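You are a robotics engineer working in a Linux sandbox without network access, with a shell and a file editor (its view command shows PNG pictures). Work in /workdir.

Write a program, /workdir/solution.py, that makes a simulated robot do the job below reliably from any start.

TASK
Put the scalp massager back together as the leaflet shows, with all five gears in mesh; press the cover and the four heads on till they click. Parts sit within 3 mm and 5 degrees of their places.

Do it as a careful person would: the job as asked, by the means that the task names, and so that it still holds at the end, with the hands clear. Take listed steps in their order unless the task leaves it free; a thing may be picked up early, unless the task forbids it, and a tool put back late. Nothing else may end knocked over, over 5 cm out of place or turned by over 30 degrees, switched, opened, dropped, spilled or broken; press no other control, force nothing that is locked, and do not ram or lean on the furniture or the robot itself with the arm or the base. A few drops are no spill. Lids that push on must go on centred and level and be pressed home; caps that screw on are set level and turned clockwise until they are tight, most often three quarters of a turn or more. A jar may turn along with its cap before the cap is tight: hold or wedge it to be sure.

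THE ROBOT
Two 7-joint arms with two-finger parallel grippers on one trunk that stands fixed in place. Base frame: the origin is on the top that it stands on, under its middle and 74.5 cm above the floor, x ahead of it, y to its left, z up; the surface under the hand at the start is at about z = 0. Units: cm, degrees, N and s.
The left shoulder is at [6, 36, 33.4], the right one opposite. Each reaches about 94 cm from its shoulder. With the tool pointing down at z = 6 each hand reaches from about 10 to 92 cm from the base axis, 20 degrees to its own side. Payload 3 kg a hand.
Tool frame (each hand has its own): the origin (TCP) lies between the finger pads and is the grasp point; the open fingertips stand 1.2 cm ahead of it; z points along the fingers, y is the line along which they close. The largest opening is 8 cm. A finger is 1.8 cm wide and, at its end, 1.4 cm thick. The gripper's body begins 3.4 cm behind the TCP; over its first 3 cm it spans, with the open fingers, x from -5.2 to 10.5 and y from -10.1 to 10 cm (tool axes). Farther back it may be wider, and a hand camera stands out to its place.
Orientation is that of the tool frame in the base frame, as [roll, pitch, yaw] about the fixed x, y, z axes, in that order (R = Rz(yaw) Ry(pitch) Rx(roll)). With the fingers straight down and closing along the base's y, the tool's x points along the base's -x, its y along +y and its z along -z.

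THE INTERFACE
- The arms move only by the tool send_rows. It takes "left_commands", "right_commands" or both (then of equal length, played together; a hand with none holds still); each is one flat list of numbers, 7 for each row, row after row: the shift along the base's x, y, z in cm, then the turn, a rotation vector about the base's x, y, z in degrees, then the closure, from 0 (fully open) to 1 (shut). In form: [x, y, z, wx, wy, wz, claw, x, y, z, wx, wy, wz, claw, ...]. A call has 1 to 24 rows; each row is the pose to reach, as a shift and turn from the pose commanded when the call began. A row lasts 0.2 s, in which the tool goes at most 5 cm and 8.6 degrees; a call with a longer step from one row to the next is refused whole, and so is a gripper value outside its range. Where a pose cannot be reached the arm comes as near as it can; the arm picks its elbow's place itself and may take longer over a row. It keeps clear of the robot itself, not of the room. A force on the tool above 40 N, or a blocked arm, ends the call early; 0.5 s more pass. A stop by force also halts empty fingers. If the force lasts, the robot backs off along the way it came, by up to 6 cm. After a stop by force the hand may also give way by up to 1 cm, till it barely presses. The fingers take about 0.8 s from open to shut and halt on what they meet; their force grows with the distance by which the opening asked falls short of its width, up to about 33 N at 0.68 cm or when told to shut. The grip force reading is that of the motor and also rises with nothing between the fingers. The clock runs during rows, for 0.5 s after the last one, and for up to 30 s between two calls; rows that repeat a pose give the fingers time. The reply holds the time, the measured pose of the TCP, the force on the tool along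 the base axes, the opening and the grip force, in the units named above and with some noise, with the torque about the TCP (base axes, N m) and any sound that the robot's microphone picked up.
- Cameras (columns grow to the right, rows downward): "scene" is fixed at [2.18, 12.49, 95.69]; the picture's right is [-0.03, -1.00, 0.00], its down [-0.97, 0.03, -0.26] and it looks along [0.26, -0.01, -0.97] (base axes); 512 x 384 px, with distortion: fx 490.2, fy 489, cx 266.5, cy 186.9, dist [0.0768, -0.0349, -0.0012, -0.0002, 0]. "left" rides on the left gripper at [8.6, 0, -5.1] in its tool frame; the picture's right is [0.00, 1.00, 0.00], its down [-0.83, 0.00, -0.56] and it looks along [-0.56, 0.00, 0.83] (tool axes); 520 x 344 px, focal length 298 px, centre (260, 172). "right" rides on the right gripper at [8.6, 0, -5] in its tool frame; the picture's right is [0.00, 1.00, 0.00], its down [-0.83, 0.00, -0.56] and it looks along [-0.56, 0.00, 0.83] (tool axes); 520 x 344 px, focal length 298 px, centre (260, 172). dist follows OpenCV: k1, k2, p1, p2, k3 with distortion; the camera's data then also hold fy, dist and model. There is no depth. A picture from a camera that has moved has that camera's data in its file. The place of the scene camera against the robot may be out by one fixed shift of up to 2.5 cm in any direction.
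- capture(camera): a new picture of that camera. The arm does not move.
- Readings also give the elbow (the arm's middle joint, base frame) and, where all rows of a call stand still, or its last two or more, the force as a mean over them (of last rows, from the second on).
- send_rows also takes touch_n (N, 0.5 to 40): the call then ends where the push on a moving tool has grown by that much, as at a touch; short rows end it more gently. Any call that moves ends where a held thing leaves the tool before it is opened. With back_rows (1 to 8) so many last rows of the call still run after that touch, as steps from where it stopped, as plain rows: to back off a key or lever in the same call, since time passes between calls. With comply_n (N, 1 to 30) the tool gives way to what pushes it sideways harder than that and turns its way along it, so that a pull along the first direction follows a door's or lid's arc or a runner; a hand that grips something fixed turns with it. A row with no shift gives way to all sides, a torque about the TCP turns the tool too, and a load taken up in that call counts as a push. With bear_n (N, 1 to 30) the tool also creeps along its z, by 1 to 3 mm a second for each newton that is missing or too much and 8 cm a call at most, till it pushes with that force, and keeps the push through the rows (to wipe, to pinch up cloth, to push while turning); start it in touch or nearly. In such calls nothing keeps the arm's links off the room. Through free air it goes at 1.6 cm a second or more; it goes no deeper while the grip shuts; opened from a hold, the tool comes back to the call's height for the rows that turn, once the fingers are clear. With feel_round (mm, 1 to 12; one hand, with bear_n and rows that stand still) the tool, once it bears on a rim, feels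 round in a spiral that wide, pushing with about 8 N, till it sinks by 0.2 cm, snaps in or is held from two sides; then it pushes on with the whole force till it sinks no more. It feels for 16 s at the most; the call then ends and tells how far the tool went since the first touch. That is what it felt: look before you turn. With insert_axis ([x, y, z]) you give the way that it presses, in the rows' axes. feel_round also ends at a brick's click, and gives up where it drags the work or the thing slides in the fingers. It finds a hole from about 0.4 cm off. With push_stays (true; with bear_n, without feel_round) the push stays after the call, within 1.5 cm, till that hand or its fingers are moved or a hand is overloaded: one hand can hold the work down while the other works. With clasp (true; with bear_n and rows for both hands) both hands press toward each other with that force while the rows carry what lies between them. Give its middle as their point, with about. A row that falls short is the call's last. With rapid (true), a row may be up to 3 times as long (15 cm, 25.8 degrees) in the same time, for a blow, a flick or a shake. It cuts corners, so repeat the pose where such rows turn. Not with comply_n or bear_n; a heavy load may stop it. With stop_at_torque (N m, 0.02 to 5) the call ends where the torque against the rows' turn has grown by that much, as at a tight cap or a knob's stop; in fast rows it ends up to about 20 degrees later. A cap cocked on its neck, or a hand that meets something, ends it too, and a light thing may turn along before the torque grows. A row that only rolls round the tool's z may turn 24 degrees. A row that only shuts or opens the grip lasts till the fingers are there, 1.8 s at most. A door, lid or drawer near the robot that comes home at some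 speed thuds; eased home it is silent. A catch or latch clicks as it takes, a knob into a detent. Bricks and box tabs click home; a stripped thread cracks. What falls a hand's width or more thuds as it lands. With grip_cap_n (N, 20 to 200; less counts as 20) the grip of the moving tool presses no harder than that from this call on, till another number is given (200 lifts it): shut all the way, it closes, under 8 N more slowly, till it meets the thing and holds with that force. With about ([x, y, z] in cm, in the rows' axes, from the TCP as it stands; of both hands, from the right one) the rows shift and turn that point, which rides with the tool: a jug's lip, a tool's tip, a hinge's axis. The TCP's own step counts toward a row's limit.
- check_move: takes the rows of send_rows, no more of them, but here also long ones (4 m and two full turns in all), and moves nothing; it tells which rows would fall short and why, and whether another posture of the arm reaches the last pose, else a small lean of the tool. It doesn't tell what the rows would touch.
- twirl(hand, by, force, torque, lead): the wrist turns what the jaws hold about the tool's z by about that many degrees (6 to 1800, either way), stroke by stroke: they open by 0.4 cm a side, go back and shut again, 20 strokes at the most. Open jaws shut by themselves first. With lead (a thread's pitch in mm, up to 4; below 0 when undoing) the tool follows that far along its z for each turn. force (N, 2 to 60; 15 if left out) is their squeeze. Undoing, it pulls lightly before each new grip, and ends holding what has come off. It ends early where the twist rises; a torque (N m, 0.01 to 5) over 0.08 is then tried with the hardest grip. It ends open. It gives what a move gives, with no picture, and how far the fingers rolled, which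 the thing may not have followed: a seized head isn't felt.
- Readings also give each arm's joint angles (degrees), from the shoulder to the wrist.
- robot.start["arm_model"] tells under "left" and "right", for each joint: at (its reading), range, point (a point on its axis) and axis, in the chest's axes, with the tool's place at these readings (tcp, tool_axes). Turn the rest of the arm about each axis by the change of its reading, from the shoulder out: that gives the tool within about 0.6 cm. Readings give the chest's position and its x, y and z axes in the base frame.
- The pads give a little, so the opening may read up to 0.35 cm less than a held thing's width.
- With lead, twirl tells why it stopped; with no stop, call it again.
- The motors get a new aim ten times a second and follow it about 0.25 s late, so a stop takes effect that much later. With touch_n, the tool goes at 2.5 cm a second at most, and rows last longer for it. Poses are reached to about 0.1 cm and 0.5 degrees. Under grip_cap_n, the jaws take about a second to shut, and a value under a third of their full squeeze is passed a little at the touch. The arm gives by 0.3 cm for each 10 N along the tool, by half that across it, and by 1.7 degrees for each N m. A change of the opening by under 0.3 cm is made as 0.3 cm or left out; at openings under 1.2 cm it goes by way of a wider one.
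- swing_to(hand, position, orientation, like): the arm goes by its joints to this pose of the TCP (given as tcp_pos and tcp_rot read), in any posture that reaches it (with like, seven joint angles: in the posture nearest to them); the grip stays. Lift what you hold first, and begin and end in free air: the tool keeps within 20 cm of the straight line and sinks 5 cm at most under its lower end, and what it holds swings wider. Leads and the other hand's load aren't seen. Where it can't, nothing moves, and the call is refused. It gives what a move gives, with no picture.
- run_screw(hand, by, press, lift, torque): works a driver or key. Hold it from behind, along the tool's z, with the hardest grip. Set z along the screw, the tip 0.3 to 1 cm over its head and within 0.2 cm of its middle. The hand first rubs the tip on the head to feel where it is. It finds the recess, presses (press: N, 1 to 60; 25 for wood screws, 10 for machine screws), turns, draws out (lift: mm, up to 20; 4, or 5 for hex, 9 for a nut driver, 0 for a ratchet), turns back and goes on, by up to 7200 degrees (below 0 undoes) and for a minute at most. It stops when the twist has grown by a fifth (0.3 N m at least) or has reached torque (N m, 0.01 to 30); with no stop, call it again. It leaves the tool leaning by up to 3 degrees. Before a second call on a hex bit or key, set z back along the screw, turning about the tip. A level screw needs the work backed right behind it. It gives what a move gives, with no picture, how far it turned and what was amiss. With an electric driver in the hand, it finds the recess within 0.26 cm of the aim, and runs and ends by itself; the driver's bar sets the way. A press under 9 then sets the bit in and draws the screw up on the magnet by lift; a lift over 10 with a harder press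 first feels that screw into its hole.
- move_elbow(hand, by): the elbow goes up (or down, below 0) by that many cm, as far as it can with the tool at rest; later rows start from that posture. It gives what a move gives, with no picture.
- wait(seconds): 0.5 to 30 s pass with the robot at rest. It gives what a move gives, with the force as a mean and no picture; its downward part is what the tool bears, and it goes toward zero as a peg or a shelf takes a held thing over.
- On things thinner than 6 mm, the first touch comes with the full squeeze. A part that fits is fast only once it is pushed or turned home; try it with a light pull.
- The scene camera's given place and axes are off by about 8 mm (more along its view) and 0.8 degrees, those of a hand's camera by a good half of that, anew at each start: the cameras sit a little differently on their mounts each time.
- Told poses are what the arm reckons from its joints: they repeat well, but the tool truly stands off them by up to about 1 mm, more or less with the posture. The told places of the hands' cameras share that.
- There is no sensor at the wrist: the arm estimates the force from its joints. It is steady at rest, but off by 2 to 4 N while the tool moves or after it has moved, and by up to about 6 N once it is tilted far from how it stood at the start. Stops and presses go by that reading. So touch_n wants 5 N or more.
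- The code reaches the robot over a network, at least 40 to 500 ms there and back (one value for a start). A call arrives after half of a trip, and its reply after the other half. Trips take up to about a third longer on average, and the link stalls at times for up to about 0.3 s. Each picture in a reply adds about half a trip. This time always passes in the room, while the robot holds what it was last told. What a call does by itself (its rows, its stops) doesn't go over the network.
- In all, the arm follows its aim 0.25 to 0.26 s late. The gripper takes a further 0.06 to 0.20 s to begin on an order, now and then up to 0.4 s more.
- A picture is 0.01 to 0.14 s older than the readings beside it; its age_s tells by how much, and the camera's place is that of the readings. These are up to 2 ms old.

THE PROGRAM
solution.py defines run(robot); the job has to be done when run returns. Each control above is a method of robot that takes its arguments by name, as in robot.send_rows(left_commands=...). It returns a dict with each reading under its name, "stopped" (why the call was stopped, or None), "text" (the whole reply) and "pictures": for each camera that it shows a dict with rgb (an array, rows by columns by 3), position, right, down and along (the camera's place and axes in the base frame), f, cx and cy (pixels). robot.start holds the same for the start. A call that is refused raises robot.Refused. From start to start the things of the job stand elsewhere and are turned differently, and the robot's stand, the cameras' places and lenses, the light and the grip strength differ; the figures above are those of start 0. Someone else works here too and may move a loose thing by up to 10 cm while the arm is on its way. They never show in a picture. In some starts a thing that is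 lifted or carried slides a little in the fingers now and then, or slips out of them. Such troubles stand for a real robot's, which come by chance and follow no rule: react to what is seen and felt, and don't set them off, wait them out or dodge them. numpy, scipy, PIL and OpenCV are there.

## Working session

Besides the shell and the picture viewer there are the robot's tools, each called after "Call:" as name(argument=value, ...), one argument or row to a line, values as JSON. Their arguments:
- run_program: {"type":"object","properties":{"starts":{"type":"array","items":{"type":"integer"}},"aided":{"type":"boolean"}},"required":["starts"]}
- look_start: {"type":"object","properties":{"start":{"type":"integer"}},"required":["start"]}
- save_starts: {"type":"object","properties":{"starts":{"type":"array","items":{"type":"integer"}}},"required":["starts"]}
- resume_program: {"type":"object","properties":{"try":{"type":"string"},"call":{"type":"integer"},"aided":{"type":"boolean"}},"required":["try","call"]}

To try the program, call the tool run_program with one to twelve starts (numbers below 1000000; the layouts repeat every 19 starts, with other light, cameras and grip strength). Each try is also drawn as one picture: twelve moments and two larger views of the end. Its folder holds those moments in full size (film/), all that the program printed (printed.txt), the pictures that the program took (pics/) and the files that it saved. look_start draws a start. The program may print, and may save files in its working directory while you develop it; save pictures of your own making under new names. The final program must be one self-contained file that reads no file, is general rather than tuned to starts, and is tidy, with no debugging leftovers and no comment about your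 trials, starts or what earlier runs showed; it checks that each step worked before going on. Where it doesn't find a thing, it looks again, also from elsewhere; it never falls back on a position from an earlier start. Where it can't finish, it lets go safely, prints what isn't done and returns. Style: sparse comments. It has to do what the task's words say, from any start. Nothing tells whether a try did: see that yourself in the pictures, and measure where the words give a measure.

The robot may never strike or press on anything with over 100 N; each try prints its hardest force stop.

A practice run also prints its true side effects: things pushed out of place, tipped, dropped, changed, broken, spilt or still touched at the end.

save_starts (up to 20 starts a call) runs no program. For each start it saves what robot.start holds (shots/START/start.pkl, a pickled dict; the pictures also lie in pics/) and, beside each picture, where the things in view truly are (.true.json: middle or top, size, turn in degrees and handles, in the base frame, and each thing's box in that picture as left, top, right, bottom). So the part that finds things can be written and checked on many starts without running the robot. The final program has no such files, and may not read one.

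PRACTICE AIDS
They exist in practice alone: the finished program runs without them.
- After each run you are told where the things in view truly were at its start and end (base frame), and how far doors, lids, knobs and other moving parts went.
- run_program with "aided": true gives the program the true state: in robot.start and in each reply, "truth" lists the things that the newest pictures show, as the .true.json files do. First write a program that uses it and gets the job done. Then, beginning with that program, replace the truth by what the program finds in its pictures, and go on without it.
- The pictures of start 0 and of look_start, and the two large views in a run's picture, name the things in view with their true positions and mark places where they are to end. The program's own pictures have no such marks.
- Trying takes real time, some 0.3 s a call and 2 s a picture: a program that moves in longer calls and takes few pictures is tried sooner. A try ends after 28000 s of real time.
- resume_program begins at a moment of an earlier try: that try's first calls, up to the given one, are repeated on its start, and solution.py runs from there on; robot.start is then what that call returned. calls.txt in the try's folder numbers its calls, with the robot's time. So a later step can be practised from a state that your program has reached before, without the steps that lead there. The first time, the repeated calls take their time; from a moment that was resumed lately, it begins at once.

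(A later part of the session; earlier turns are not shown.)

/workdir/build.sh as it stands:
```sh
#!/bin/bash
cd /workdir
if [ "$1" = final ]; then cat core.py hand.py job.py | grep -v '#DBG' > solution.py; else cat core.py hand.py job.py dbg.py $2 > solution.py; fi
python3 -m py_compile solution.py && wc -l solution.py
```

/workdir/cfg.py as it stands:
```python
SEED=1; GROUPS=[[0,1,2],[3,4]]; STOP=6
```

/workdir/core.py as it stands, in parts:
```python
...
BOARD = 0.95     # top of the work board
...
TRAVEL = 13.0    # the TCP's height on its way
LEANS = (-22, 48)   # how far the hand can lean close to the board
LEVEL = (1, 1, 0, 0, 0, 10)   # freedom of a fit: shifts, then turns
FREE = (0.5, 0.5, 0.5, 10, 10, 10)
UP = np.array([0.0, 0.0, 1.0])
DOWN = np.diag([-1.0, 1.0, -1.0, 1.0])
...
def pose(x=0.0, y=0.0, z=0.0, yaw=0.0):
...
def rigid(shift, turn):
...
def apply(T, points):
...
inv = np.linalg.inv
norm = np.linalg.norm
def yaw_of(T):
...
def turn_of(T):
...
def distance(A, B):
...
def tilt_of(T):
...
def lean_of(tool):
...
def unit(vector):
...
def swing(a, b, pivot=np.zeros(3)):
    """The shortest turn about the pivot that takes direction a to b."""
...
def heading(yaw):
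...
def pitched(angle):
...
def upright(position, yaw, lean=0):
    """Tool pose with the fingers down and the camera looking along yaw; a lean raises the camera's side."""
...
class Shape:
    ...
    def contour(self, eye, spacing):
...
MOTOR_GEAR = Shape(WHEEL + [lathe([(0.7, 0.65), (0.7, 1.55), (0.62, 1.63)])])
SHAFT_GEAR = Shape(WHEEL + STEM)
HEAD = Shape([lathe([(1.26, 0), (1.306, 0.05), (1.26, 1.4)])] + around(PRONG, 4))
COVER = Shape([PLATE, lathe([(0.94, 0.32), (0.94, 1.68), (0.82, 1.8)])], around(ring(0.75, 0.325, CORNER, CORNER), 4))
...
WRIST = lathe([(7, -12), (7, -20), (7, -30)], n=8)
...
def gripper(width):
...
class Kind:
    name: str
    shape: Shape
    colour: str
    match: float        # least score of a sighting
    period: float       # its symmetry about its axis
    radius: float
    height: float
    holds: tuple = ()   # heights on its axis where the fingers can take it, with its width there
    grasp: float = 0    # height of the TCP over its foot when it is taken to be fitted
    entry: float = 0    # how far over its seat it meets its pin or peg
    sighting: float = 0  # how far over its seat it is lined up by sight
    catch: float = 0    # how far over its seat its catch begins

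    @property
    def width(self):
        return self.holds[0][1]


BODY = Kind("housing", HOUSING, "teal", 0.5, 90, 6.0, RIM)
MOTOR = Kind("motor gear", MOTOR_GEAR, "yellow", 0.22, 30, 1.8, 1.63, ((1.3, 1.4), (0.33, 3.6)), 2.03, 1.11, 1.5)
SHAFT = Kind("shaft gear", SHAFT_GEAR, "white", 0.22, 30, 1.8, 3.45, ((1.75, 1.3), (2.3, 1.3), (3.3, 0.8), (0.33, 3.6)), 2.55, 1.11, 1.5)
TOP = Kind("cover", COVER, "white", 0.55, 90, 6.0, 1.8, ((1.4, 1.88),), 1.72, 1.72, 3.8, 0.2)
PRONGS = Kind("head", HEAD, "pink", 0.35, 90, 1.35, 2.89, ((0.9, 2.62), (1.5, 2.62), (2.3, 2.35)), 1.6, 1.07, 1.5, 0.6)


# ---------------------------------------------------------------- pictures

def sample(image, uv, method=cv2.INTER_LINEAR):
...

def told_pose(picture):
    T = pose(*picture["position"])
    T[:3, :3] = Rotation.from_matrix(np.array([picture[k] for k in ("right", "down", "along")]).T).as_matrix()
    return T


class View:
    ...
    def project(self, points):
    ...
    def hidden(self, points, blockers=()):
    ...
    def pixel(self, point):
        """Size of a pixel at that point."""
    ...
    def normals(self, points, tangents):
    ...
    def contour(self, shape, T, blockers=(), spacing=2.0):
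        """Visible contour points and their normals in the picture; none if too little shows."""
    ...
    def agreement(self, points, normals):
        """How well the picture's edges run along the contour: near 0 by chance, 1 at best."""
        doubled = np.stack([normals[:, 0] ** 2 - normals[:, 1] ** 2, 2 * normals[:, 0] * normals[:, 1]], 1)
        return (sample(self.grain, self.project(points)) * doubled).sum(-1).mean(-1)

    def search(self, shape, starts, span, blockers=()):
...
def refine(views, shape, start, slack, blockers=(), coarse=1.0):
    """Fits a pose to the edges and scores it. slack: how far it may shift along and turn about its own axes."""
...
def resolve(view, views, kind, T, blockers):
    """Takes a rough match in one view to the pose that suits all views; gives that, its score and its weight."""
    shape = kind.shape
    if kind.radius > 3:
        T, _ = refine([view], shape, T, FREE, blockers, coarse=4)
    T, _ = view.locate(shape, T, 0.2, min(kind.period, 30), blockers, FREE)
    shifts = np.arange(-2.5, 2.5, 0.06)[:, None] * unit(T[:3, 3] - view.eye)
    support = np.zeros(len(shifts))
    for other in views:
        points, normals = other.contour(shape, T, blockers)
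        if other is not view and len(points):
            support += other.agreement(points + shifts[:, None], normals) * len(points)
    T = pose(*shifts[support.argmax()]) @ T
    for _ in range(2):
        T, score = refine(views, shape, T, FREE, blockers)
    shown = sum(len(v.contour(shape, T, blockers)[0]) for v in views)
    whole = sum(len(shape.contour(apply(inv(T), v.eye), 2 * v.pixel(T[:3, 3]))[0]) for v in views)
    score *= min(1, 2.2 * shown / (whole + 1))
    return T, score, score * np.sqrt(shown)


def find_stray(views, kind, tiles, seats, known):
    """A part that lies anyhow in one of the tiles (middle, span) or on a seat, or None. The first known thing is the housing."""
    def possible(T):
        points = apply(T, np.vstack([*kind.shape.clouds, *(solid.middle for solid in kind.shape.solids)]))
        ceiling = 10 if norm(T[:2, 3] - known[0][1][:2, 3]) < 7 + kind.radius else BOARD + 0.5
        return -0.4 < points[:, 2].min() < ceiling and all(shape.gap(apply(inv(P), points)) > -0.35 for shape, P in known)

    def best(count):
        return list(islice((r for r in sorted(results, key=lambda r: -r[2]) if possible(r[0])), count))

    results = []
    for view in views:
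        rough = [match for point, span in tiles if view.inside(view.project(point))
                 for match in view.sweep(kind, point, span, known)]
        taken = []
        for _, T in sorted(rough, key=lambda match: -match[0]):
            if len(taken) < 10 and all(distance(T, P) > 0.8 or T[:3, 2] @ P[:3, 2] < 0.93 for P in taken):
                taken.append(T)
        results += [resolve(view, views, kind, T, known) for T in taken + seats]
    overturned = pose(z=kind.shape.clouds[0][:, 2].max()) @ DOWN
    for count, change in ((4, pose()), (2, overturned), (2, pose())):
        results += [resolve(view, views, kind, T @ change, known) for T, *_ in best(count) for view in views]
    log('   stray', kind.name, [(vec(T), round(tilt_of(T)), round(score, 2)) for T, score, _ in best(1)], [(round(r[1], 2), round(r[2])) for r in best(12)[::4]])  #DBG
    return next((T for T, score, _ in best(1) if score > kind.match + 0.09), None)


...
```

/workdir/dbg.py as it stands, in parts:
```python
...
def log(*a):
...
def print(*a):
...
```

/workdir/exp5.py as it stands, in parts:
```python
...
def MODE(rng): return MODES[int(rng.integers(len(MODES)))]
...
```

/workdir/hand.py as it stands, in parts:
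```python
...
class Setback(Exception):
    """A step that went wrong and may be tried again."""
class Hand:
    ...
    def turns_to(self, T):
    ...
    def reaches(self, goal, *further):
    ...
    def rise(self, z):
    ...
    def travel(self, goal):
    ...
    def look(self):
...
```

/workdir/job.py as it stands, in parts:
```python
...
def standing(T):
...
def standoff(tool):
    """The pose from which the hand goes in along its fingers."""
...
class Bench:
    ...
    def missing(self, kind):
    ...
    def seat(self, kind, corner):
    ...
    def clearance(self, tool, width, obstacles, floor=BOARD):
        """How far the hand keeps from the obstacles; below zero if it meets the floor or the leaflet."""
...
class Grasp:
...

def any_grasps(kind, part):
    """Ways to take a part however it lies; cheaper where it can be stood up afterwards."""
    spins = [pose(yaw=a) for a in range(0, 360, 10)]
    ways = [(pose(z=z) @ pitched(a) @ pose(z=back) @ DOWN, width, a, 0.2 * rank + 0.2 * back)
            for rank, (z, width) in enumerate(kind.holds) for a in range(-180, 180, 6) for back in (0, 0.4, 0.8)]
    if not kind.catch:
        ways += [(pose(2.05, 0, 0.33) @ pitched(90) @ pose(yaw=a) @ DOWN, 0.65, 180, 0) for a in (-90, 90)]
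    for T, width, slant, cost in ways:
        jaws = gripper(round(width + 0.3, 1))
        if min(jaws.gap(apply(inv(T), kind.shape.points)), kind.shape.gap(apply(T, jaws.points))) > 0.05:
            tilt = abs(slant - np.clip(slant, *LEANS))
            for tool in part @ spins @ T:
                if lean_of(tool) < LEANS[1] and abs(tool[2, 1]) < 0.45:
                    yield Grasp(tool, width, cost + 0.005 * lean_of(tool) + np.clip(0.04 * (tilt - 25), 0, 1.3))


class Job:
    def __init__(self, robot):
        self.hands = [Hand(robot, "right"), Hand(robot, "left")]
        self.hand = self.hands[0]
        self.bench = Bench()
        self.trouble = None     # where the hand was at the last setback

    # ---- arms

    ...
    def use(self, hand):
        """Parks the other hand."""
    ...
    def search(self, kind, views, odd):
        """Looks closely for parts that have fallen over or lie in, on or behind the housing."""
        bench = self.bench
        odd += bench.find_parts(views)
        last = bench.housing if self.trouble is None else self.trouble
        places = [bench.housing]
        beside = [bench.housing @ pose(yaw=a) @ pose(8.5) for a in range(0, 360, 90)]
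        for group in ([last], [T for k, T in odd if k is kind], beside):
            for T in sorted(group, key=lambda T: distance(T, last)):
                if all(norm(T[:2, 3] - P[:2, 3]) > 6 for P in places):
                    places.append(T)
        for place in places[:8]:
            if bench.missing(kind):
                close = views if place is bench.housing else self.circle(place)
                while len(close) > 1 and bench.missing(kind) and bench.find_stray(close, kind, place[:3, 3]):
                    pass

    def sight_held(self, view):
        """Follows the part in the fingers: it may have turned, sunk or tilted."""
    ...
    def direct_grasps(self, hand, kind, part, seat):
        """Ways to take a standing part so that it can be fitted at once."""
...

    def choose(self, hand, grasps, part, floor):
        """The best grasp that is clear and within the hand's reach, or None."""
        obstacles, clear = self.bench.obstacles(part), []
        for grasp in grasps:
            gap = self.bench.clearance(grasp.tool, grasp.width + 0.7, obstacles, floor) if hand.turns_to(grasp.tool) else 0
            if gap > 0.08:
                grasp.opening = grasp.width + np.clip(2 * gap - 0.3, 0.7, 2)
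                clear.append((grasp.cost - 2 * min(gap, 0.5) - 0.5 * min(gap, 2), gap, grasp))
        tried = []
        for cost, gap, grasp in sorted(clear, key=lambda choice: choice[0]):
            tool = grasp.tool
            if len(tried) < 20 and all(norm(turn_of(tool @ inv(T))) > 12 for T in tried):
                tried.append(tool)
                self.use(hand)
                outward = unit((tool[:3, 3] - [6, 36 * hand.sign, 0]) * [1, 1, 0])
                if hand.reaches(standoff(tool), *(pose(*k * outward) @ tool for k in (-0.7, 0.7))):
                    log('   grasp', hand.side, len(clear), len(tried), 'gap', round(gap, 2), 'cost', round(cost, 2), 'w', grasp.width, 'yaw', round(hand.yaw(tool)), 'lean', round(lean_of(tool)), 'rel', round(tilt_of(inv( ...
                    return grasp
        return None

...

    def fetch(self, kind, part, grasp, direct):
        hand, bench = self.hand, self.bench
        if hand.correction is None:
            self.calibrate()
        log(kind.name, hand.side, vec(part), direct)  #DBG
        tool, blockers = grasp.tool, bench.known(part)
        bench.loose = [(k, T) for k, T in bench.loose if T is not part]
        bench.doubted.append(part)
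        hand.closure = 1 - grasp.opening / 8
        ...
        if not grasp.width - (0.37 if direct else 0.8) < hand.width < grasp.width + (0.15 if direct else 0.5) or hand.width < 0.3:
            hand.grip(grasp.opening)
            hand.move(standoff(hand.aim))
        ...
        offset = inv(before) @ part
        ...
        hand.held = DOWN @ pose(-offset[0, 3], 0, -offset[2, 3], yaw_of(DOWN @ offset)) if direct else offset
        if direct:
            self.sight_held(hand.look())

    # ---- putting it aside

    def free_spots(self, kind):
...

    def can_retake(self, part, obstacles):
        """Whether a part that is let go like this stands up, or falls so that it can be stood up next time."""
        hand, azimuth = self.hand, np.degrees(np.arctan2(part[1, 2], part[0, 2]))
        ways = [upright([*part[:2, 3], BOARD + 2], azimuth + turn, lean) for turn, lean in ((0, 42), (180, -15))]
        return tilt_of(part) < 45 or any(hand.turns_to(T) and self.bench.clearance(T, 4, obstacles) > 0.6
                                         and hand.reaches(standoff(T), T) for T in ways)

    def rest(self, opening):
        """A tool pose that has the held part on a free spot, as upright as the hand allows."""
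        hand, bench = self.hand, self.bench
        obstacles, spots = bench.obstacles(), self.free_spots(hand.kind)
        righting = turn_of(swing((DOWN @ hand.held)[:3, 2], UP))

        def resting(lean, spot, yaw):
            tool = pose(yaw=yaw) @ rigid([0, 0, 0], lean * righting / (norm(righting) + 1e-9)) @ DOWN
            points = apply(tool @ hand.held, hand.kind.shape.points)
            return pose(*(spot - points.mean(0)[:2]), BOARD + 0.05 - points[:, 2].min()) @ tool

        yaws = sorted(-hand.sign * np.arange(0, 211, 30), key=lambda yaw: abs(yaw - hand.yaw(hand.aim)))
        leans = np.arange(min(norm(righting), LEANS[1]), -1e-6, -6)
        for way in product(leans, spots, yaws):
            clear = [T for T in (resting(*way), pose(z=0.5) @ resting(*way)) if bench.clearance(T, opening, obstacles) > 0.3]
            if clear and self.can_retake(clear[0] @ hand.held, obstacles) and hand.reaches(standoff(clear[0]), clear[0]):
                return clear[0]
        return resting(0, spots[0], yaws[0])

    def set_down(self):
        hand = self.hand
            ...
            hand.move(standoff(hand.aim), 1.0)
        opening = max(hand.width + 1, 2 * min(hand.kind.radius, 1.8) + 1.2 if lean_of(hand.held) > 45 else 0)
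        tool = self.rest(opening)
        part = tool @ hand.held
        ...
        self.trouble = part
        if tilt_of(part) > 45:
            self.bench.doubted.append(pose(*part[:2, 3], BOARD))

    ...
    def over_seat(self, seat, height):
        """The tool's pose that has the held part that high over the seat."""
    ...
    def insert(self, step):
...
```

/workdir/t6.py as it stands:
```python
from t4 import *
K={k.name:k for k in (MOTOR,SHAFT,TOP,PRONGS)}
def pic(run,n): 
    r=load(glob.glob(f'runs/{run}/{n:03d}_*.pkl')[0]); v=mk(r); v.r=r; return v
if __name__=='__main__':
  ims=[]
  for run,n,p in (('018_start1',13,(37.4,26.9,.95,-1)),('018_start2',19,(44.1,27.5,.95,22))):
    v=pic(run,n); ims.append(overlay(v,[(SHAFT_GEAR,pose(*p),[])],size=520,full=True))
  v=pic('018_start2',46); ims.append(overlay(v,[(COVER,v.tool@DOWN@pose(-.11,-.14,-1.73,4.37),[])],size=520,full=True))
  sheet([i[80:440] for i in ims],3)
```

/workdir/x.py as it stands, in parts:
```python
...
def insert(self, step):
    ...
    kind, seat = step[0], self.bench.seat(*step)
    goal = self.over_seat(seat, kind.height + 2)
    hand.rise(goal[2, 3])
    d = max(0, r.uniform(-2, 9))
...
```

```bash
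cd /workdir && cp core.py core_v25.py && cp job.py job_v25.py && cp hand.py hand_v25.py && python3 - <<'E'
import re
s=open('core.py').read()
s=s.replace('''        doubled = np.stack([normals[:, 0] ** 2 - normals[:, 1] ** 2, 2 * normals[:, 0] * normals[:, 1]], 1)
        return (sample(self.grain, self.project(points)) * doubled).sum(-1).mean(-1)
''','''        return (sample(self.grain, self.project(points)) * doubled(normals)).sum(-1).mean(-1)

    def all_round(self, points, normals):
        """The agreement that holds in every direction: a straight edge of something else gives none."""
        terms = np.insert(doubled(normals), 0, 1, axis=1)
        matches = (sample(self.grain, self.project(points[None]))[0] * terms[:, 1:]).sum(1)
        level, *bias = np.linalg.solve(terms.T @ terms / len(terms) + np.diag([0, 0.02, 0.02]), matches @ terms / len(terms))
        return level - 0.5 * norm(bias)
''')
s=s.replace('''def told_pose(picture):''','''def doubled(normals):
    """Directions with their angles doubled, so that opposite ones are alike."""
    return np.stack([normals[:, 0] ** 2 - normals[:, 1] ** 2, 2 * normals[:, 0] * normals[:, 1]], 1)


def told_pose(picture):''')
s=s.replace('''        T, score = refine(views, shape, T, FREE, blockers)
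    shown = sum(len(v.contour(shape, T, blockers)[0]) for v in views)
    whole = sum(len(shape.contour(apply(inv(T), v.eye), 2 * v.pixel(T[:3, 3]))[0]) for v in views)
    score *= min(1, 2.2 * shown / (whole + 1))
''','''        T, _ = refine(views, shape, T, FREE, blockers)
    contours = [(v, *v.contour(shape, T, blockers)) for v in views]
    shown = sum(len(points) for _, points, _ in contours)
    whole = sum(len(shape.contour(apply(inv(T), v.eye), 2 * v.pixel(T[:3, 3]))[0]) for v in views)
    score = sum(v.all_round(points, normals) * len(points) for v, points, normals in contours if len(points))
    score /= max(shown, whole / 2.2, 1)
''')
s=s.replace("if score > kind.match + 0.09), None)","if score > kind.match), None)")
s=s.replace('''    catch: float = 0    # how far over its seat its catch begins
''','''    catch: float = 0    # how far over its seat its catch begins
    topples: float = 90  # let go with more tilt than this, it falls over
    lying: float = 90   # its tilt then
''')
s=s.replace('''MOTOR = Kind("motor gear", MOTOR_GEAR, "yellow", 0.22, 30, 1.8, 1.63, ((1.3, 1.4), (0.33, 3.6)), 2.03, 1.11, 1.5)
SHAFT = Kind("shaft gear", SHAFT_GEAR, "white", 0.22, 30, 1.8, 3.45, ((1.75, 1.3), (2.3, 1.3), (3.3, 0.8), (0.33, 3.6)), 2.55, 1.11, 1.5)
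TOP = Kind("cover", COVER, "white", 0.55, 90, 6.0, 1.8, ((1.4, 1.88),), 1.72, 1.72, 3.8, 0.2)
PRONGS = Kind("head", HEAD, "pink", 0.35, 90, 1.35, 2.89, ((0.9, 2.62), (1.5, 2.62), (2.3, 2.35)), 1.6, 1.07, 1.5, 0.6)
''','''MOTOR = Kind("motor gear", MOTOR_GEAR, "yellow", 0.22, 30, 1.8, 1.63, ((1.3, 1.4), (0.33, 3.6)),
             grasp=2.03, entry=1.11, sighting=1.5, topples=75, lying=136)
SHAFT = Kind("shaft gear", SHAFT_GEAR, "white", 0.22, 30, 1.8, 3.45, ((1.75, 1.3), (2.3, 1.3), (3.3, 0.8), (0.33, 3.6)),
             grasp=2.55, entry=1.11, sighting=1.5, topples=63, lying=116.5)
TOP = Kind("cover", COVER, "white", 0.55, 90, 6.0, 1.8, ((1.4, 1.88),), grasp=1.72, entry=1.72, sighting=3.8, catch=0.2)
PRONGS = Kind("head", HEAD, "pink", 0.35, 90, 1.35, 2.89, ((0.9, 2.62), (1.5, 2.62), (2.3, 2.35)),
              grasp=1.6, entry=1.07, sighting=1.5, catch=0.6, topples=43)
''')
open('core.py','w').write(s)

s=open('job.py').read()
a=s.index('def any_grasps('); b=s.index('class Job:')
s=s[:a]+'''def on_board(kind, T):
    """The shift that lays a part so turned on the board at the origin."""
    points = apply(T, kind.shape.points)
    return pose(*-points.mean(0)[:2], BOARD + 0.05 - points[:, 2].min())


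def wide_open(kind, held, width):
    """The opening that lets a part go; one that is not upright needs room to turn."""
    return max(width + 1, 2 * min(kind.radius, 1.8) + 1.2 if lean_of(held) > 45 else 0)


def releases(kind, held, opening):
    """Tool poses that have the held part on or just over the board at the origin, the most upright first."""
    righting = turn_of(swing((DOWN @ held)[:3, 2], UP))
    corners = np.vstack([*gripper(round(opening, 1)).clouds, WRIST])
    for lean in np.arange(min(norm(righting), MOST_LEAN), -1e-6, -4):
        tool = rigid([0, 0, 0], lean * righting / (norm(righting) + 1e-9)) @ DOWN
        tool = on_board(kind, tool @ held) @ tool
        lift = max(0, BOARD + 0.2 - apply(tool, corners)[:, 2].min())
        if lift < 0.8:
            yield pose(z=lift) @ tool


@lru_cache
def ways_to_hold(kind):
    """Grasps in the part's frame, each with the least tilt at which it can set the part down."""
    ways = [Grasp(pose(z=z) @ pitched(a) @ pose(z=back) @ DOWN, width, 0.2 * rank + 0.2 * back)
            for rank, (z, width) in enumerate(kind.holds) for a in range(-180, 180, 6) for back in (0, 0.4, 0.8)]
    if not kind.catch:
        ways += [Grasp(pose(2.05, 0, 0.33) @ pitched(90) @ pose(yaw=a) @ DOWN, 0.65, 0.5) for a in (-90, 90)]
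    found = []
    for way in ways:
        jaws, held = gripper(round(way.width + 0.3, 1)), inv(way.tool)
        if min(jaws.gap(apply(held, kind.shape.points)), kind.shape.gap(apply(way.tool, jaws.points))) > 0.05:
            tilts = (tilt_of(tool @ held) for tool in releases(kind, held, wide_open(kind, held, way.width)))
            found.append((way, next(tilts, 180)))
    return found


def any_grasps(kind, part, most_tilt):
    """Ways to take a part however it lies, after which it can be set down with no more than that tilt."""
    spins = part @ np.array([pose(yaw=a) for a in range(0, 360, 10)])
    for way, tilt in ways_to_hold(kind):
        for tool in spins @ way.tool if tilt <= most_tilt else []:
            if abs(tool[2, 1]) < 0.45 and lean_of(tool) < MOST_LEAN:
                yield Grasp(tool, way.width, way.cost + 0.005 * lean_of(tool) + np.clip(0.025 * (tilt - 25), 0, 1.6))


'''+s[b:]
a=s.index('    def choose('); b=s.index('    def fetch(')
s=s[:a]+'''    def choose(self, hand, grasps, obstacles, least_gap, floor=BOARD, tries=20):
        """The best grasp that is clear and within the hand's reach, or None."""
        clear = []
        for grasp in (grasp for grasp in grasps if hand.turns_to(grasp.tool)):
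            gap = self.bench.clearance(grasp.tool, grasp.width + 0.7, obstacles, floor)
            if gap > least_gap:
                grasp.opening = grasp.width + np.clip(2 * gap - 0.3, 0.7, 2)
                clear.append((grasp.cost - 2 * min(gap, 0.5) - 0.5 * min(gap, 2), gap, grasp))
        tried = []
        for cost, gap, grasp in sorted(clear, key=lambda choice: choice[0]):
            tool = grasp.tool
            if len(tried) < tries and all(norm(turn_of(tool @ inv(T))) > 12 for T in tried):
                tried.append(tool)
                self.use(hand)
                outward = unit((tool[:3, 3] - [6, 36 * hand.sign, 0]) * [1, 1, 0])
                if hand.reaches(standoff(tool), *(pose(*k * outward) @ tool for k in (-0.7, 0.7))):
                    log('   grasp', hand.side, len(clear), len(tried), 'gap', round(gap, 2), 'cost', round(cost, 2), 'w', grasp.width, 'yaw', round(hand.yaw(tool)), 'lean', round(lean_of(tool)), 'tier', least_gap)  #DBG
                    return grasp
        return None

    def plan(self, kind, seat):
        """A part, a grasp, and whether the part can go from there straight to its seat."""
        bench = self.bench
        parts = [T for k, T in bench.loose if k is kind]
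        in_the_way = [T for T in parts if norm(T[:2, 3] - bench.housing[:2, 3]) < 5.5]
        for part in sorted(in_the_way or parts, key=lambda T: (standing(T), -round(T[2, 3]), distance(T, bench.housing))):
            obstacles = bench.obstacles(part)
            floor = min(BOARD, apply(part, kind.shape.points)[:, 2].min() + 0.2)
            for hand in self.hands if standing(part) else []:
                if grasp := self.choose(hand, self.direct_grasps(hand, kind, part, seat), obstacles, 0.08, floor):
                    return part, grasp, True
            demands = [*product(self.hands, ((kind.topples, 0.25), (180, 0.08))), (self.hands[0], (180, -0.3))]
            for hand, (most_tilt, least_gap) in demands:
                if grasp := self.choose(hand, any_grasps(kind, part, most_tilt), obstacles, least_gap, floor):
                    return part, grasp, False
        raise Setback(f"neither hand can get at a {kind.name}" if parts else f"no {kind.name} is to be seen")

'''+s[b:]
s=s.replace('''        if direct:
            self.sight_held(hand.look())
''','''        if direct:
            view = hand.look()
            if view.hidden(apply(part, kind.shape.points), blockers).mean() < 0.6:
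                self.sight_held(view)
''')
a=s.index('    def can_retake('); b=s.index('    def set_down(')
s=s[:a]+'''    def can_retake(self, part, obstacles):
        """Whether a part that is let go like this stands up, or falls so that it can be stood up next time."""
        kind = self.hand.kind
        if tilt_of(part) < kind.topples:
            return True
        fallen = pose(yaw=np.degrees(np.arctan2(part[1, 2], part[0, 2]))) @ pitched(kind.lying)
        fallen = pose(*part[:2, 3]) @ on_board(kind, fallen) @ fallen
        square = (grasp for grasp in any_grasps(kind, fallen, kind.topples) if abs(grasp.tool[2, 1]) < 0.05)
        return self.choose(self.hand, square, obstacles, 1.0, tries=3) is not None

    def rest(self, opening):
        """A tool pose that has the held part on a free spot, as upright as the hand allows."""
        hand, bench = self.hand, self.bench
        obstacles, spots = bench.obstacles(), self.free_spots(hand.kind)
        yaws = sorted(-hand.sign * np.arange(0, 211, 30), key=lambda yaw: abs(yaw - hand.yaw(hand.aim)))
        tools = list(releases(hand.kind, hand.held, opening)) or [on_board(hand.kind, DOWN @ hand.held) @ DOWN]
        tools = [tool for tool in tools if tilt_of(tool @ hand.held) < hand.kind.topples + 5] + tools[-1:]
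        for tool, spot, yaw in product(tools, spots, yaws):
            tool = pose(*spot, 0, yaw) @ tool
            if (bench.clearance(tool, opening, obstacles) > 0.3 and hand.reaches(standoff(tool), tool)
                    and self.can_retake(tool @ hand.held, obstacles)):
                return tool
        return pose(*spots[0], 0, yaws[0]) @ tools[-1]

'''+s[b:]
s=s.replace('''        opening = max(hand.width + 1, 2 * min(hand.kind.radius, 1.8) + 1.2 if lean_of(hand.held) > 45 else 0)
''','''        opening = wide_open(hand.kind, hand.held, hand.width)
''')
s=s.replace('''        places = [bench.housing]
        beside = [bench.housing @ pose(yaw=a) @ pose(8.5) for a in range(0, 360, 90)]
        for group in ([last], [T for k, T in odd if k is kind], beside):
''','''        places = [bench.housing]
        beside = [bench.housing @ pose(yaw=a) @ pose(8.5) for a in range(0, 360, 90)]
        for group in ([last], bench.doubted, [T for k, T in odd if k is kind], beside):
''')
s=s.replace('''        for place in places[:8]:
            if bench.missing(kind):
''','''        for place in [*sorted(places[:2], key=lambda T: distance(T, last)), *places[2:9]]:
            if bench.missing(kind):
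''')
open('job.py','w').write(s)
s=open('core.py').read()
s=s.replace("LEANS = (-22, 48)   # how far the hand can lean close to the board\n","MOST_LEAN = 48   # of the hand\n")
open('core.py','w').write(s)
E
grep -n LEANS *.py | grep -v _v25 | grep -v solution | head; export OMP_NUM_THREADS=1 OPENBLAS_NUM_THREADS=1; cat > t20.py <<'E'
from t17 import *
for kind in (m.MOTOR,m.SHAFT,m.PRONGS,m.TOP):
    t=time.time(); W=m.ways_to_hold(kind); print(kind.name,len(W),round(time.time()-t,1))
    rows={}
    for w,tilt in W:
        a=round(m.turn_of(w.tool@m.DOWN)[1]); rows.setdefault((w.width,),{}).setdefault(a,[]).append(round(tilt))
    for k,r in rows.items(): print('  ',k,' '.join(f'{a}:{min(v)}' for a,v in sorted(r.items()) if min(v)>15 and abs(a)<140))
    for az in (0,):
        fallen=m.pitched(kind.lying); fallen=m.pose(36,30)@m.on_board(kind,fallen)@fallen
        b=bench((33,15,0),0); obs=b.obstacles(); t=time.time()
        g=[g for g in m.any_grasps(kind,fallen,kind.topples) if abs(g.tool[2,1])<.05]
        ok=[(g.width,round(m.turn_of(m.inv(fallen)@g.tool@m.DOWN)[1]),round(m.lean_of(g.tool)),round(m.yaw_of(g.tool@m.DOWN))) for g in g if b.clearance(g.tool,g.width+.7,obs)>1]
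        print('   ',len(g),sorted(set(ok)),round(time.time()-t,2))
E
python3 t20.py
```

```text
motor gear 187 0.2
   (1.4,) 
   (3.6,) -138:106 -132:100 -126:94 -120:88 -114:82 -108:76 -102:70 -96:64 -90:58 -84:52 -78:46 -72:44 -66:38 -60:32 -54:26 -48:20 -42:16 66:18 72:24 78:30 84:36 90:42 96:48 102:54 108:60 114:66 120:72 126:78 132:84 138:90
   (0.65,) 69:54
    27 [] 0.02
shaft gear 376 0.4
   (1.3,) -120:88 -114:78 -108:72 -102:66 -96:60 -90:54 -84:48 -78:42 -72:36 -66:30 -60:24 -54:18 66:18 72:24 78:30 84:36 90:42 96:48 102:54 108:60 114:66 120:72
   (0.8,) 
   (3.6,) -138:106 -132:100 -126:94 -120:88 -114:82 -108:76 -102:70 -96:64 -90:58 -84:52 -78:46 -72:44 -66:38 -60:32 -54:26 -48:20 -42:16 66:18 72:24 78:30 84:36 90:42 96:48 102:54 108:60 114:66 120:72 126:78 132:84 138:90
   (0.65,) 69:54
    88 [] 0.04
head 393 0.2
   (2.62,) -138:106 -132:100 -126:98 -120:88 -114:82 -108:76 -102:70 -96:64 -90:58 -84:52 -78:46 -72:40 -66:34 -60:28 -54:22 -48:16 66:18 72:24 78:30 84:36 90:42 96:48 102:54 108:60 114:66 120:72 126:78 132:84 138:90
   (2.35,) -54:18
    93 [] 0.03
cover 37 0.0
   (1.88,) -60:20 -54:18
    12 [(1.88, -60, 30, 0), (1.88, 0, 30, 180)] 0.0
```

```bash
cd /workdir && export OMP_NUM_THREADS=1 OPENBLAS_NUM_THREADS=1; cat > t20.py <<'E'
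from t17 import *
for kind in (m.MOTOR,m.SHAFT,m.PRONGS):
    print(kind.name)
    for az in (0,90,180,240):
        fallen=m.pose(yaw=az)@m.pitched(kind.lying); fallen=m.pose(36,32)@m.on_board(kind,fallen)@fallen
        b=bench((33,15,0),0); obs=b.obstacles(); t=time.time()
        g=[g for g in m.any_grasps(kind,fallen,kind.topples) if abs(g.tool[2,1])<.05]
        ok=[(g.width,round(m.turn_of(m.inv(fallen)@g.tool@m.DOWN)[1]),round(m.lean_of(g.tool)),round(m.yaw_of(g.tool@m.DOWN))) for g in g if b.clearance(g.tool,g.width+.7,obs)>.6]
        print('   ',az,len(g),len(ok),sorted(set(ok))[::2],round(time.time()-t,2))
E
python3 t20.py; grep -n "set down" runs/02[2-5]*/log.txt | sed 's/  */ /g' | cut -c1-140 | head -40
```

```text
motor gear
    0 27 5 [(3.6, 0, 16, -180), (3.6, 0, 28, -180)] 0.23
    90 27 11 [(3.6, -102, 34, 90), (3.6, -90, 46, 90), (3.6, 0, 22, -90)] 0.02
    180 27 11 [(3.6, -102, 34, 180), (3.6, -90, 46, 180), (3.6, 0, 22, 0)] 0.02
    240 27 4 [(3.6, -102, 34, -120)] 0.02
shaft gear
    0 88 25 [(1.3, -96, 20, 0), (1.3, 0, 8, -180), (1.3, 0, 20, -180), (3.6, -90, 27, 0), (3.6, 0, 8, -180), (3.6, 0, 20, -180)] 0.47
    90 88 34 [(1.3, -96, 20, 90), (1.3, -84, 32, 90), (1.3, -72, 44, 90), (1.3, 0, 14, -90), (1.3, 0, 27, -90), (3.6, -84, 32, 90), (3.6, -72, 44, 90), (3.6, 0, 14, -90), (3.6, 0, 27, -90)] 0.04
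    180 88 34 [(1.3, -96, 20, 180), (1.3, -84, 32, 180), (1.3, -72, 44, 180), (1.3, 0, 14, 0), (1.3, 0, 27, 0), (3.6, -84, 32, 180), (3.6, -72, 44, 180), (3.6, 0, 14, 0), (3.6, 0, 27, 0)] 0.05
    240 88 20 [(1.3, -96, 20, -120), (1.3, -84, 32, -120), (3.6, -90, 27, -120), (3.6, -78, 39, -120), (3.6, 0, 8, 60)] 0.05
head
    0 93 33 [(2.62, -72, 18, 0), (2.62, -60, 30, 0), (2.62, 0, 6, 180), (2.62, 0, 18, 180)] 0.29
    90 93 46 [(2.35, -54, 36, 90), (2.35, -42, 48, 90), (2.62, -66, 24, 90), (2.62, -54, 36, 90), (2.62, -42, 48, 90), (2.62, 0, 6, -90), (2.62, 0, 18, -90)] 0.03
    180 93 46 [(2.35, -54, 36, 180), (2.35, -42, 48, 180), (2.62, -66, 24, 180), (2.62, -54, 36, 180), (2.62, -42, 48, 180), (2.62, 0, 6, 0), (2.62, 0, 18, 0)] 0.04
    240 93 32 [(2.35, -54, 36, -120), (2.62, -66, 24, -120), (2.62, -54, 36, -120), (2.62, 0, 0, 60), (2.62, 0, 12, 60)] 0.04
runs/022_start9/log.txt:147: set down [39. 32. 1. -0. -0. 0.16] tilt 0 lean 0
runs/023_start1/log.txt:176: set down [45. 30. 1. 0. 0. 9.72] tilt 0 lean 36
runs/023_start1/log.txt:235: set down [ 28.99 26.01 1.5 -0. 0. -28.74] tilt 0 lean 12
runs/023_start1/log.txt:248: set down [ 41.02 27.01 1. 0. 0. -149.74] tilt 0 lean 4
runs/023_start4/log.txt:159: set down [38. 32. 1. 0. 0. 41.88] tilt 0 lean 20
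runs/023_start4/log.txt:226: set down [ 36.26 28.72 2.3 108.92 37.31 -116.85] tilt 88 lean 20
runs/023_start4/log.txt:259: set down [ 36.19 28.7 2.22 79.62 -13.93 -85.27] tilt 72 lean 20
runs/023_start4/log.txt:283: set down [ 36.19 28.7 2.23 86.59 6.8 -107.77] tilt 72 lean 20
runs/023_start4/log.txt:316: set down [ 36.4 28.02 2.24 86.01 -32.99 -113.62] tilt 74 lean 26
runs/023_start4/log.txt:398: set down [ 36.24 28. 2.08 83.55 -6.42 -150.43] tilt 58 lean 26
runs/023_start4/log.txt:498: set down [ 28.38 0.86 3.53 6.03 133.07 74.23] tilt 116 lean 32
runs/023_start4/log.txt:510: set down [ 33.11 14.67 3.53 117.49 -37.25 -51.14] tilt 116 lean 32
runs/023_start4/log.txt:518: set down [ 31.11 14.67 3.53 117.49 -37.25 -51.14] tilt 116 lean 32
runs/023_start7/log.txt:157: set down [ 41.99 32. 1.03 0.23 0.39 120.88] tilt 0 lean 44
runs/023_start9/log.txt:159: set down [39. 32. 1. 0. 0. 0.37] tilt 0 lean 28
runs/024_start11/log.txt:151: set down [ 40. 35. 1. 0. 0. 120.18] tilt 0 lean 36 yaw 210 w 1.73
runs/024_start11/log.txt:276: set down [33. 30.98 1. -0. -0. 90.38] tilt 0 lean 24 yaw 180 w 2.5
runs/024_start4/log.txt:212: set down [ 34. 36. 1. -0. 0. 179.97] tilt 0 lean 0 yaw 90 w 1.74
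runs/024_start7/log.txt:150: set down [42. 32. 1.04 -0.13 0.49 29.73] tilt 1 lean 48 yaw 210 w 1.74
runs/024_start7/log.txt:291: set down [ 30.01 30.99 1. 0. 0. 149.75] tilt 0 lean 30 yaw 60 w 2.16
runs/024_start9/log.txt:166: set down [ 35. 36. 1. 0. 0. 110.04] tilt 0 lean 24 yaw 210 w 1.75
runs/024_start9/log.txt:276: set down [ 32.68 -0.99 1.75 -1. 11.98 -10.57] tilt 12 lean 42 yaw 180 w 2.51
runs/025_start1/log.txt:201: set down [40.27 30.98 2.58 0.02 66.26 0.18] tilt 66 lean 36 yaw 180 w 3.53
runs/025_start10/log.txt:69: set down [ 25.99 26.01 1.5 -0. -0. -151.3 ] tilt 0 lean 0 yaw 0 w 1.28
runs/025_start10/log.txt:201: set down [ 36.99 30.98 1. 0. 0. -46.75] tilt 0 lean 0 yaw 0 w 1.16
runs/025_start10/log.txt:238: set down [ 32.21 34.98 2.73 -20.02 76.01 -24.51] tilt 78 lean 12 yaw 90 w 0.68
runs/025_start10/log.txt:284: set down [ 32.21 34.98 2.71 -13.13 77.21 -16.08] tilt 78 lean 12 yaw 90 w 0.64
runs/025_start10/log.txt:331: set down [32.21 34.98 2.73 -0.45 78.24 -0.46] tilt 78 lean 12 yaw 90 w 0.68
runs/025_start10/log.txt:555: set down [32.22 34.98 2.7 -7.18 77.07 -8.72] tilt 77 lean 12 yaw 90 w 0.64
runs/025_start12/log.txt:150: set down [ 38.7 30.6 3.32 74.87 -89.38 -99.18] tilt 96 lean 18 yaw 150 w 3.43
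runs/025_start12/log.txt:341: set down [ 38.71 30.62 3.26 -111.43 40.35 116.59] tilt 90 lean 30 yaw 150 w 1.17
runs/025_start12/log.txt:390: set down [ 38.7 30.61 2.76 -102.35 18.88 109.04] tilt 84 lean 30 yaw 150 w 1.17
runs/025_start12/log.txt:439: set down [ 38.79 31.02 2.79 139.68 -0.14 -113.01] tilt 102 lean 18 yaw 180 w 3.51
runs/025_start12/log.txt:487: set down [ 40.41 26.64 2.98 -15.83 58.51 26.91] tilt 60 lean 36 yaw 210 w 1.21
runs/025_start3/log.txt:207: set down [40.73 30.83 1.66 -1.98 24.78 51.12] tilt 24 lean 48 yaw 210 w 1.18
runs/025_start8/log.txt:68: set down [ 27.98 26. 1.5 -0. -0. -120.24] tilt 0 lean 0 yaw 0 w 1.3
runs/025_start8/log.txt:139: set down [ 27.98 26. 1.5 0. -0. -100.47] tilt 0 lean 6 yaw 180 w 1.3
```

```bash
cd /workdir && export OMP_NUM_THREADS=1 OPENBLAS_NUM_THREADS=1; python3 - <<'E'
s=open('job.py').read()
s=s.replace("np.clip(0.025 * (tilt - 25), 0, 1.6))","np.interp(tilt, (25, 65, 180), (0, 1, 2.2)))")
s=s.replace("square, obstacles, 1.0, tries=3)","square, obstacles, 0.6, tries=3)")
s=s.replace('''        tools = list(releases(hand.kind, hand.held, opening)) or [on_board(hand.kind, DOWN @ hand.held) @ DOWN]
        tools = [tool for tool in tools if tilt_of(tool @ hand.held) < hand.kind.topples + 5] + tools[-1:]
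        for tool, spot, yaw in product(tools, spots, yaws):
''','''        plain = on_board(kind, DOWN @ hand.held) @ DOWN
        tools = [(tilt_of(tool @ hand.held), tool) for tool in releases(kind, hand.held, opening)]
        tools.sort(key=lambda way: way[0] if way[0] < kind.topples + 5 else 180 + abs(way[0] - kind.lying))
        for (_, tool), spot, yaw in product(tools, spots, yaws):
''')
s=s.replace("        return pose(*spots[0], 0, yaws[0]) @ tools[-1]\n","        return pose(*spots[0], 0, yaws[0]) @ plain\n")
s=s.replace('''        hand, bench = self.hand, self.bench
        obstacles, spots = bench.obstacles(), self.free_spots(hand.kind)
''','''        hand, bench, kind = self.hand, self.bench, self.hand.kind
        obstacles, spots = bench.obstacles(), self.free_spots(kind)
''')
s=s.replace("        if tilt_of(part) > 45:\n            self.bench.doubted","        if tilt_of(part) > 30:\n            self.bench.doubted")
open('job.py','w').write(s)
s=open('inj.py').read()
s=s.replace('''    goal = self.over_seat(seat, kind.height + 2)
''','''    if MODE == 'board':
        hand.rise(TRAVEL + 2)
        for _ in range(30):
            spots = self.free_spots(kind); spot = spots[r.integers(len(spots))]
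            goal = upright([*spot, 8], r.uniform(0, 210), 46)
            if hand.reaches(goal) and self.bench.clearance(goal, 4, self.bench.obstacles()) > 1: break
        hand.travel(goal)
        way = heading(hand.yaw(goal))
        cmd = [float(v) for j in range(4) for v in (*way * min(j + 1, 3) * 1.2, 0, 0, 0, 1 - (hand.width + 1.5) / 8)]
        hand.reading = hand.robot.send_rows(**{hand.side + '_commands': cmd})
        hand.aim, hand.kind, hand.closure = hand.tool, None, 1 - (hand.width + 1) / 8
        raise Setback(f'INJECTED {kind.name} {i} on board')
    goal = self.over_seat(seat, kind.height + 2)
''')
open('inj.py','w').write(s)
E
echo "SEED=2; GROUPS=[[0],[1],[2],[3],[4]]; STOP=5; MODE='board'" > cfg.py; cat cfg.py inj.py > x.py; ./build.sh dev x.py; python3 t17.py
```

```text
1419 solution.py
   stray cover [(array([30.7, 15.1,  6.4,  0.6, -0. ,  7. ]), 1, np.float64(0.87))] [(np.float64(0.87), 33), (np.float64(0.87), 33), (np.float64(0.87), 33)]
51.14860773086548
   stray head [(array([ 34.1,  10.2,   6.6,  -0.1,   0.1, -85.2]), 0, np.float64(0.55))] [(np.float64(0.55), 14), (np.float64(0.55), 14), (np.float64(0.55), 14)]
32.44792938232422
```

Call:
run_program(
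  starts=[10,12,6],
)

```text
start 10: the program ran to its end; ended at 233 s after 172 calls; force stops 0; side effects: none; picture: runs/026_start10/film.png
truly, at the start (base frame, cm): scalp massager middle [32.4, 14.5, 3.6], turned -87.0 degrees; motor gear middle [25.9, 25.7, 1.7], turned -80.0 degrees; shaft gear middle [33.8, 27.1, 2.7], turned -87.0 degrees; shaft gear middle [33.5, 34.6, 2.7], turned -76.0 degrees; shaft gear middle [41.3, 27.5, 2.7], turned -65.0 degrees; shaft gear middle [40.9, 34.9, 2.7], turned -54.0 degrees; gear cover middle [43.7, -1.0, 1.8], turned -83.0 degrees; massage head middle [26.1, 1.7, 2.3], turned -87.0 degrees; massage head middle [26.4, -5.3, 2.3], turned -67.0 degrees; massage head middle [33.1, 2.0, 2.3], turned -47.0 degrees; massage head middle [33.4, -5.0, 2.3], turned -27.0 degrees; leaflet middle [61.3, 15.9, 14.2], turned -87.0 degrees; work board middle [44.9, 15.1, 0.5], turned -87.0 degrees
truly, at the end (base frame, cm): scalp massager middle [32.5, 14.6, 3.6], turned -88.0 degrees; motor gear middle [32.6, 14.6, 5.3], turned 77.0 degrees; shaft gear middle [34.8, 17.0, 6.3], turned -116.0 degrees; shaft gear middle [33.5, 34.6, 2.7], turned -76.0 degrees; shaft gear middle [43.4, 26.7, 2.7], turned -12.0 degrees; shaft gear middle [40.9, 34.9, 2.7], turned -54.0 degrees; gear cover middle [43.7, -1.0, 1.8], turned -83.0 degrees; work board middle [44.9, 15.1, 0.5], turned -87.0 degrees; leaflet middle [61.3, 15.9, 14.2], turned -87.0 degrees
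Trying again: INJECTED motor gear 0 on board.
Trying again: INJECTED shaft gear 1 on board.
Trying again: INJECTED shaft gear 2 on board.
Trying again: no housing is to be seen.
Trying again: no housing is to be seen.
Trying again: no housing is to be seen.
Trying again: no housing is to be seen.
Trying again: no housing is to be seen.
Trying again: no housing is to be seen.
Trying again: no housing is to be seen.
Trying again: no housing is to be seen.
Trying again: no housing is to be seen.
Stopped: the right hand was held up on its way.
Not in place: shaft gear, shaft gear, shaft gear, cover, head, head, head, head

start 12: the program ran to its end; ended at 938 s after 469 calls; force stops 0; side effects: ms cover is still touched; picture: runs/026_start12/film.png
truly, at the start (base frame, cm): scalp massager middle [35.8, 14.3, 3.6], turned -90.0 degrees; motor gear middle [29.7, 25.8, 1.7], turned -83.0 degrees; shaft gear middle [37.7, 26.8, 2.7], turned -90.0 degrees; shaft gear middle [37.7, 34.3, 2.7], turned -79.0 degrees; shaft gear middle [45.2, 26.9, 2.7], turned -68.0 degrees; shaft gear middle [45.2, 34.4, 2.7], turned -57.0 degrees; gear cover middle [46.3, -1.6, 1.8], turned -86.0 degrees; massage head middle [28.8, 1.8, 2.3], turned -90.0 degrees; massage head middle [28.9, -5.2, 2.3], turned -70.0 degrees; massage head middle [35.8, 1.8, 2.3], turned -50.0 degrees; massage head middle [35.9, -5.2, 2.3], turned -30.0 degrees; leaflet middle [64.7, 14.4, 14.2], turned -90.0 degrees; work board middle [48.3, 14.4, 0.5], turned -90.0 degrees
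truly, at the end (base frame, cm): scalp massager middle [35.8, 14.3, 3.6], turned -88.0 degrees; motor gear middle [35.8, 14.3, 5.3], turned 16.0 degrees; shaft gear middle [38.0, 16.7, 6.3], turned 62.0 degrees; shaft gear middle [33.6, 12.0, 6.3], turned 64.0 degrees; shaft gear middle [33.5, 16.6, 6.3], turned 33.0 degrees; shaft gear middle [38.2, 12.1, 6.3], turned -87.0 degrees; gear cover middle [46.3, -1.6, 1.8], turned -86.0 degrees; massage head middle [28.8, 1.8, 2.3], turned -90.0 degrees; massage head middle [28.9, -5.2, 2.3], turned -70.0 degrees; massage head middle [35.8, 1.8, 2.3], turned -50.0 degrees; massage head middle [35.9, -5.2, 2.3], turned -30.0 degrees; work board middle [48.3, 14.4, 0.5], turned -90.0 degrees; leaflet middle [64.7, 14.4, 14.2], turned -90.0 degrees
Trying again: INJECTED motor gear 0 on board.
Trying again: INJECTED shaft gear 1 on board.
Trying again: the shaft gear slipped out of the fingers.
Trying again: the shaft gear slipped out of the fingers.
Trying again: the shaft gear slipped out of the fingers.
assembled up to stop

start 6: the program ran to its end; ended at 351 s after 280 calls; force stops 0; side effects: none; picture: runs/026_start6/film.png
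truly, at the start (base frame, cm): scalp massager middle [32.1, 15.2, 3.6], turned -84.0 degrees; motor gear middle [25.0, 26.0, 1.7], turned -77.0 degrees; shaft gear middle [32.9, 27.8, 2.7], turned -84.0 degrees; shaft gear middle [32.1, 35.3, 2.7], turned -73.0 degrees; shaft gear middle [40.3, 28.6, 2.7], turned -62.0 degrees; shaft gear middle [39.6, 36.0, 2.7], turned -51.0 degrees; gear cover middle [44.2, 0.3, 1.8], turned -80.0 degrees; massage head middle [26.5, 2.0, 2.3], turned -84.0 degrees; massage head middle [27.2, -4.9, 2.3], turned -64.0 degrees; massage head middle [33.4, 2.7, 2.3], turned -44.0 degrees; massage head middle [34.1, -4.2, 2.3], turned -24.0 degrees; leaflet middle [60.9, 18.1, 14.2], turned -84.0 degrees; work board middle [44.6, 16.4, 0.5], turned -84.0 degrees
truly, at the end (base frame, cm): scalp massager middle [32.2, 15.3, 3.6], turned -85.0 degrees; motor gear middle [32.2, 15.3, 5.3], turned 172.0 degrees; shaft gear middle [34.3, 17.8, 6.3], turned -85.0 degrees; shaft gear middle [42.4, 32.5, 2.7], turned -3.0 degrees; massage head middle [26.5, 2.0, 2.3], turned -84.0 degrees; massage head middle [27.2, -4.9, 2.3], turned -64.0 degrees; work board middle [44.6, 16.4, 0.5], turned -84.0 degrees; leaflet middle [60.9, 18.1, 14.2], turned -84.0 degrees
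Trying again: INJECTED motor gear 0 on board.
Trying again: INJECTED shaft gear 1 on board.
Trying again: INJECTED shaft gear 2 on board.
Trying again: INJECTED shaft gear 3 on board.
Trying again: INJECTED shaft gear 4 on board.
Trying again: no housing is to be seen.
Trying again: no housing is to be seen.
Trying again: no housing is to be seen.
Trying again: no housing is to be seen.
Trying again: no housing is to be seen.
Trying again: no housing is to be seen.
Trying again: no housing is to be seen.
Trying again: no housing is to be seen.
Trying again: no housing is to be seen.
Stopped: the right hand was held up on its way.
Not in place: shaft gear, cover, head, head, head, head
```

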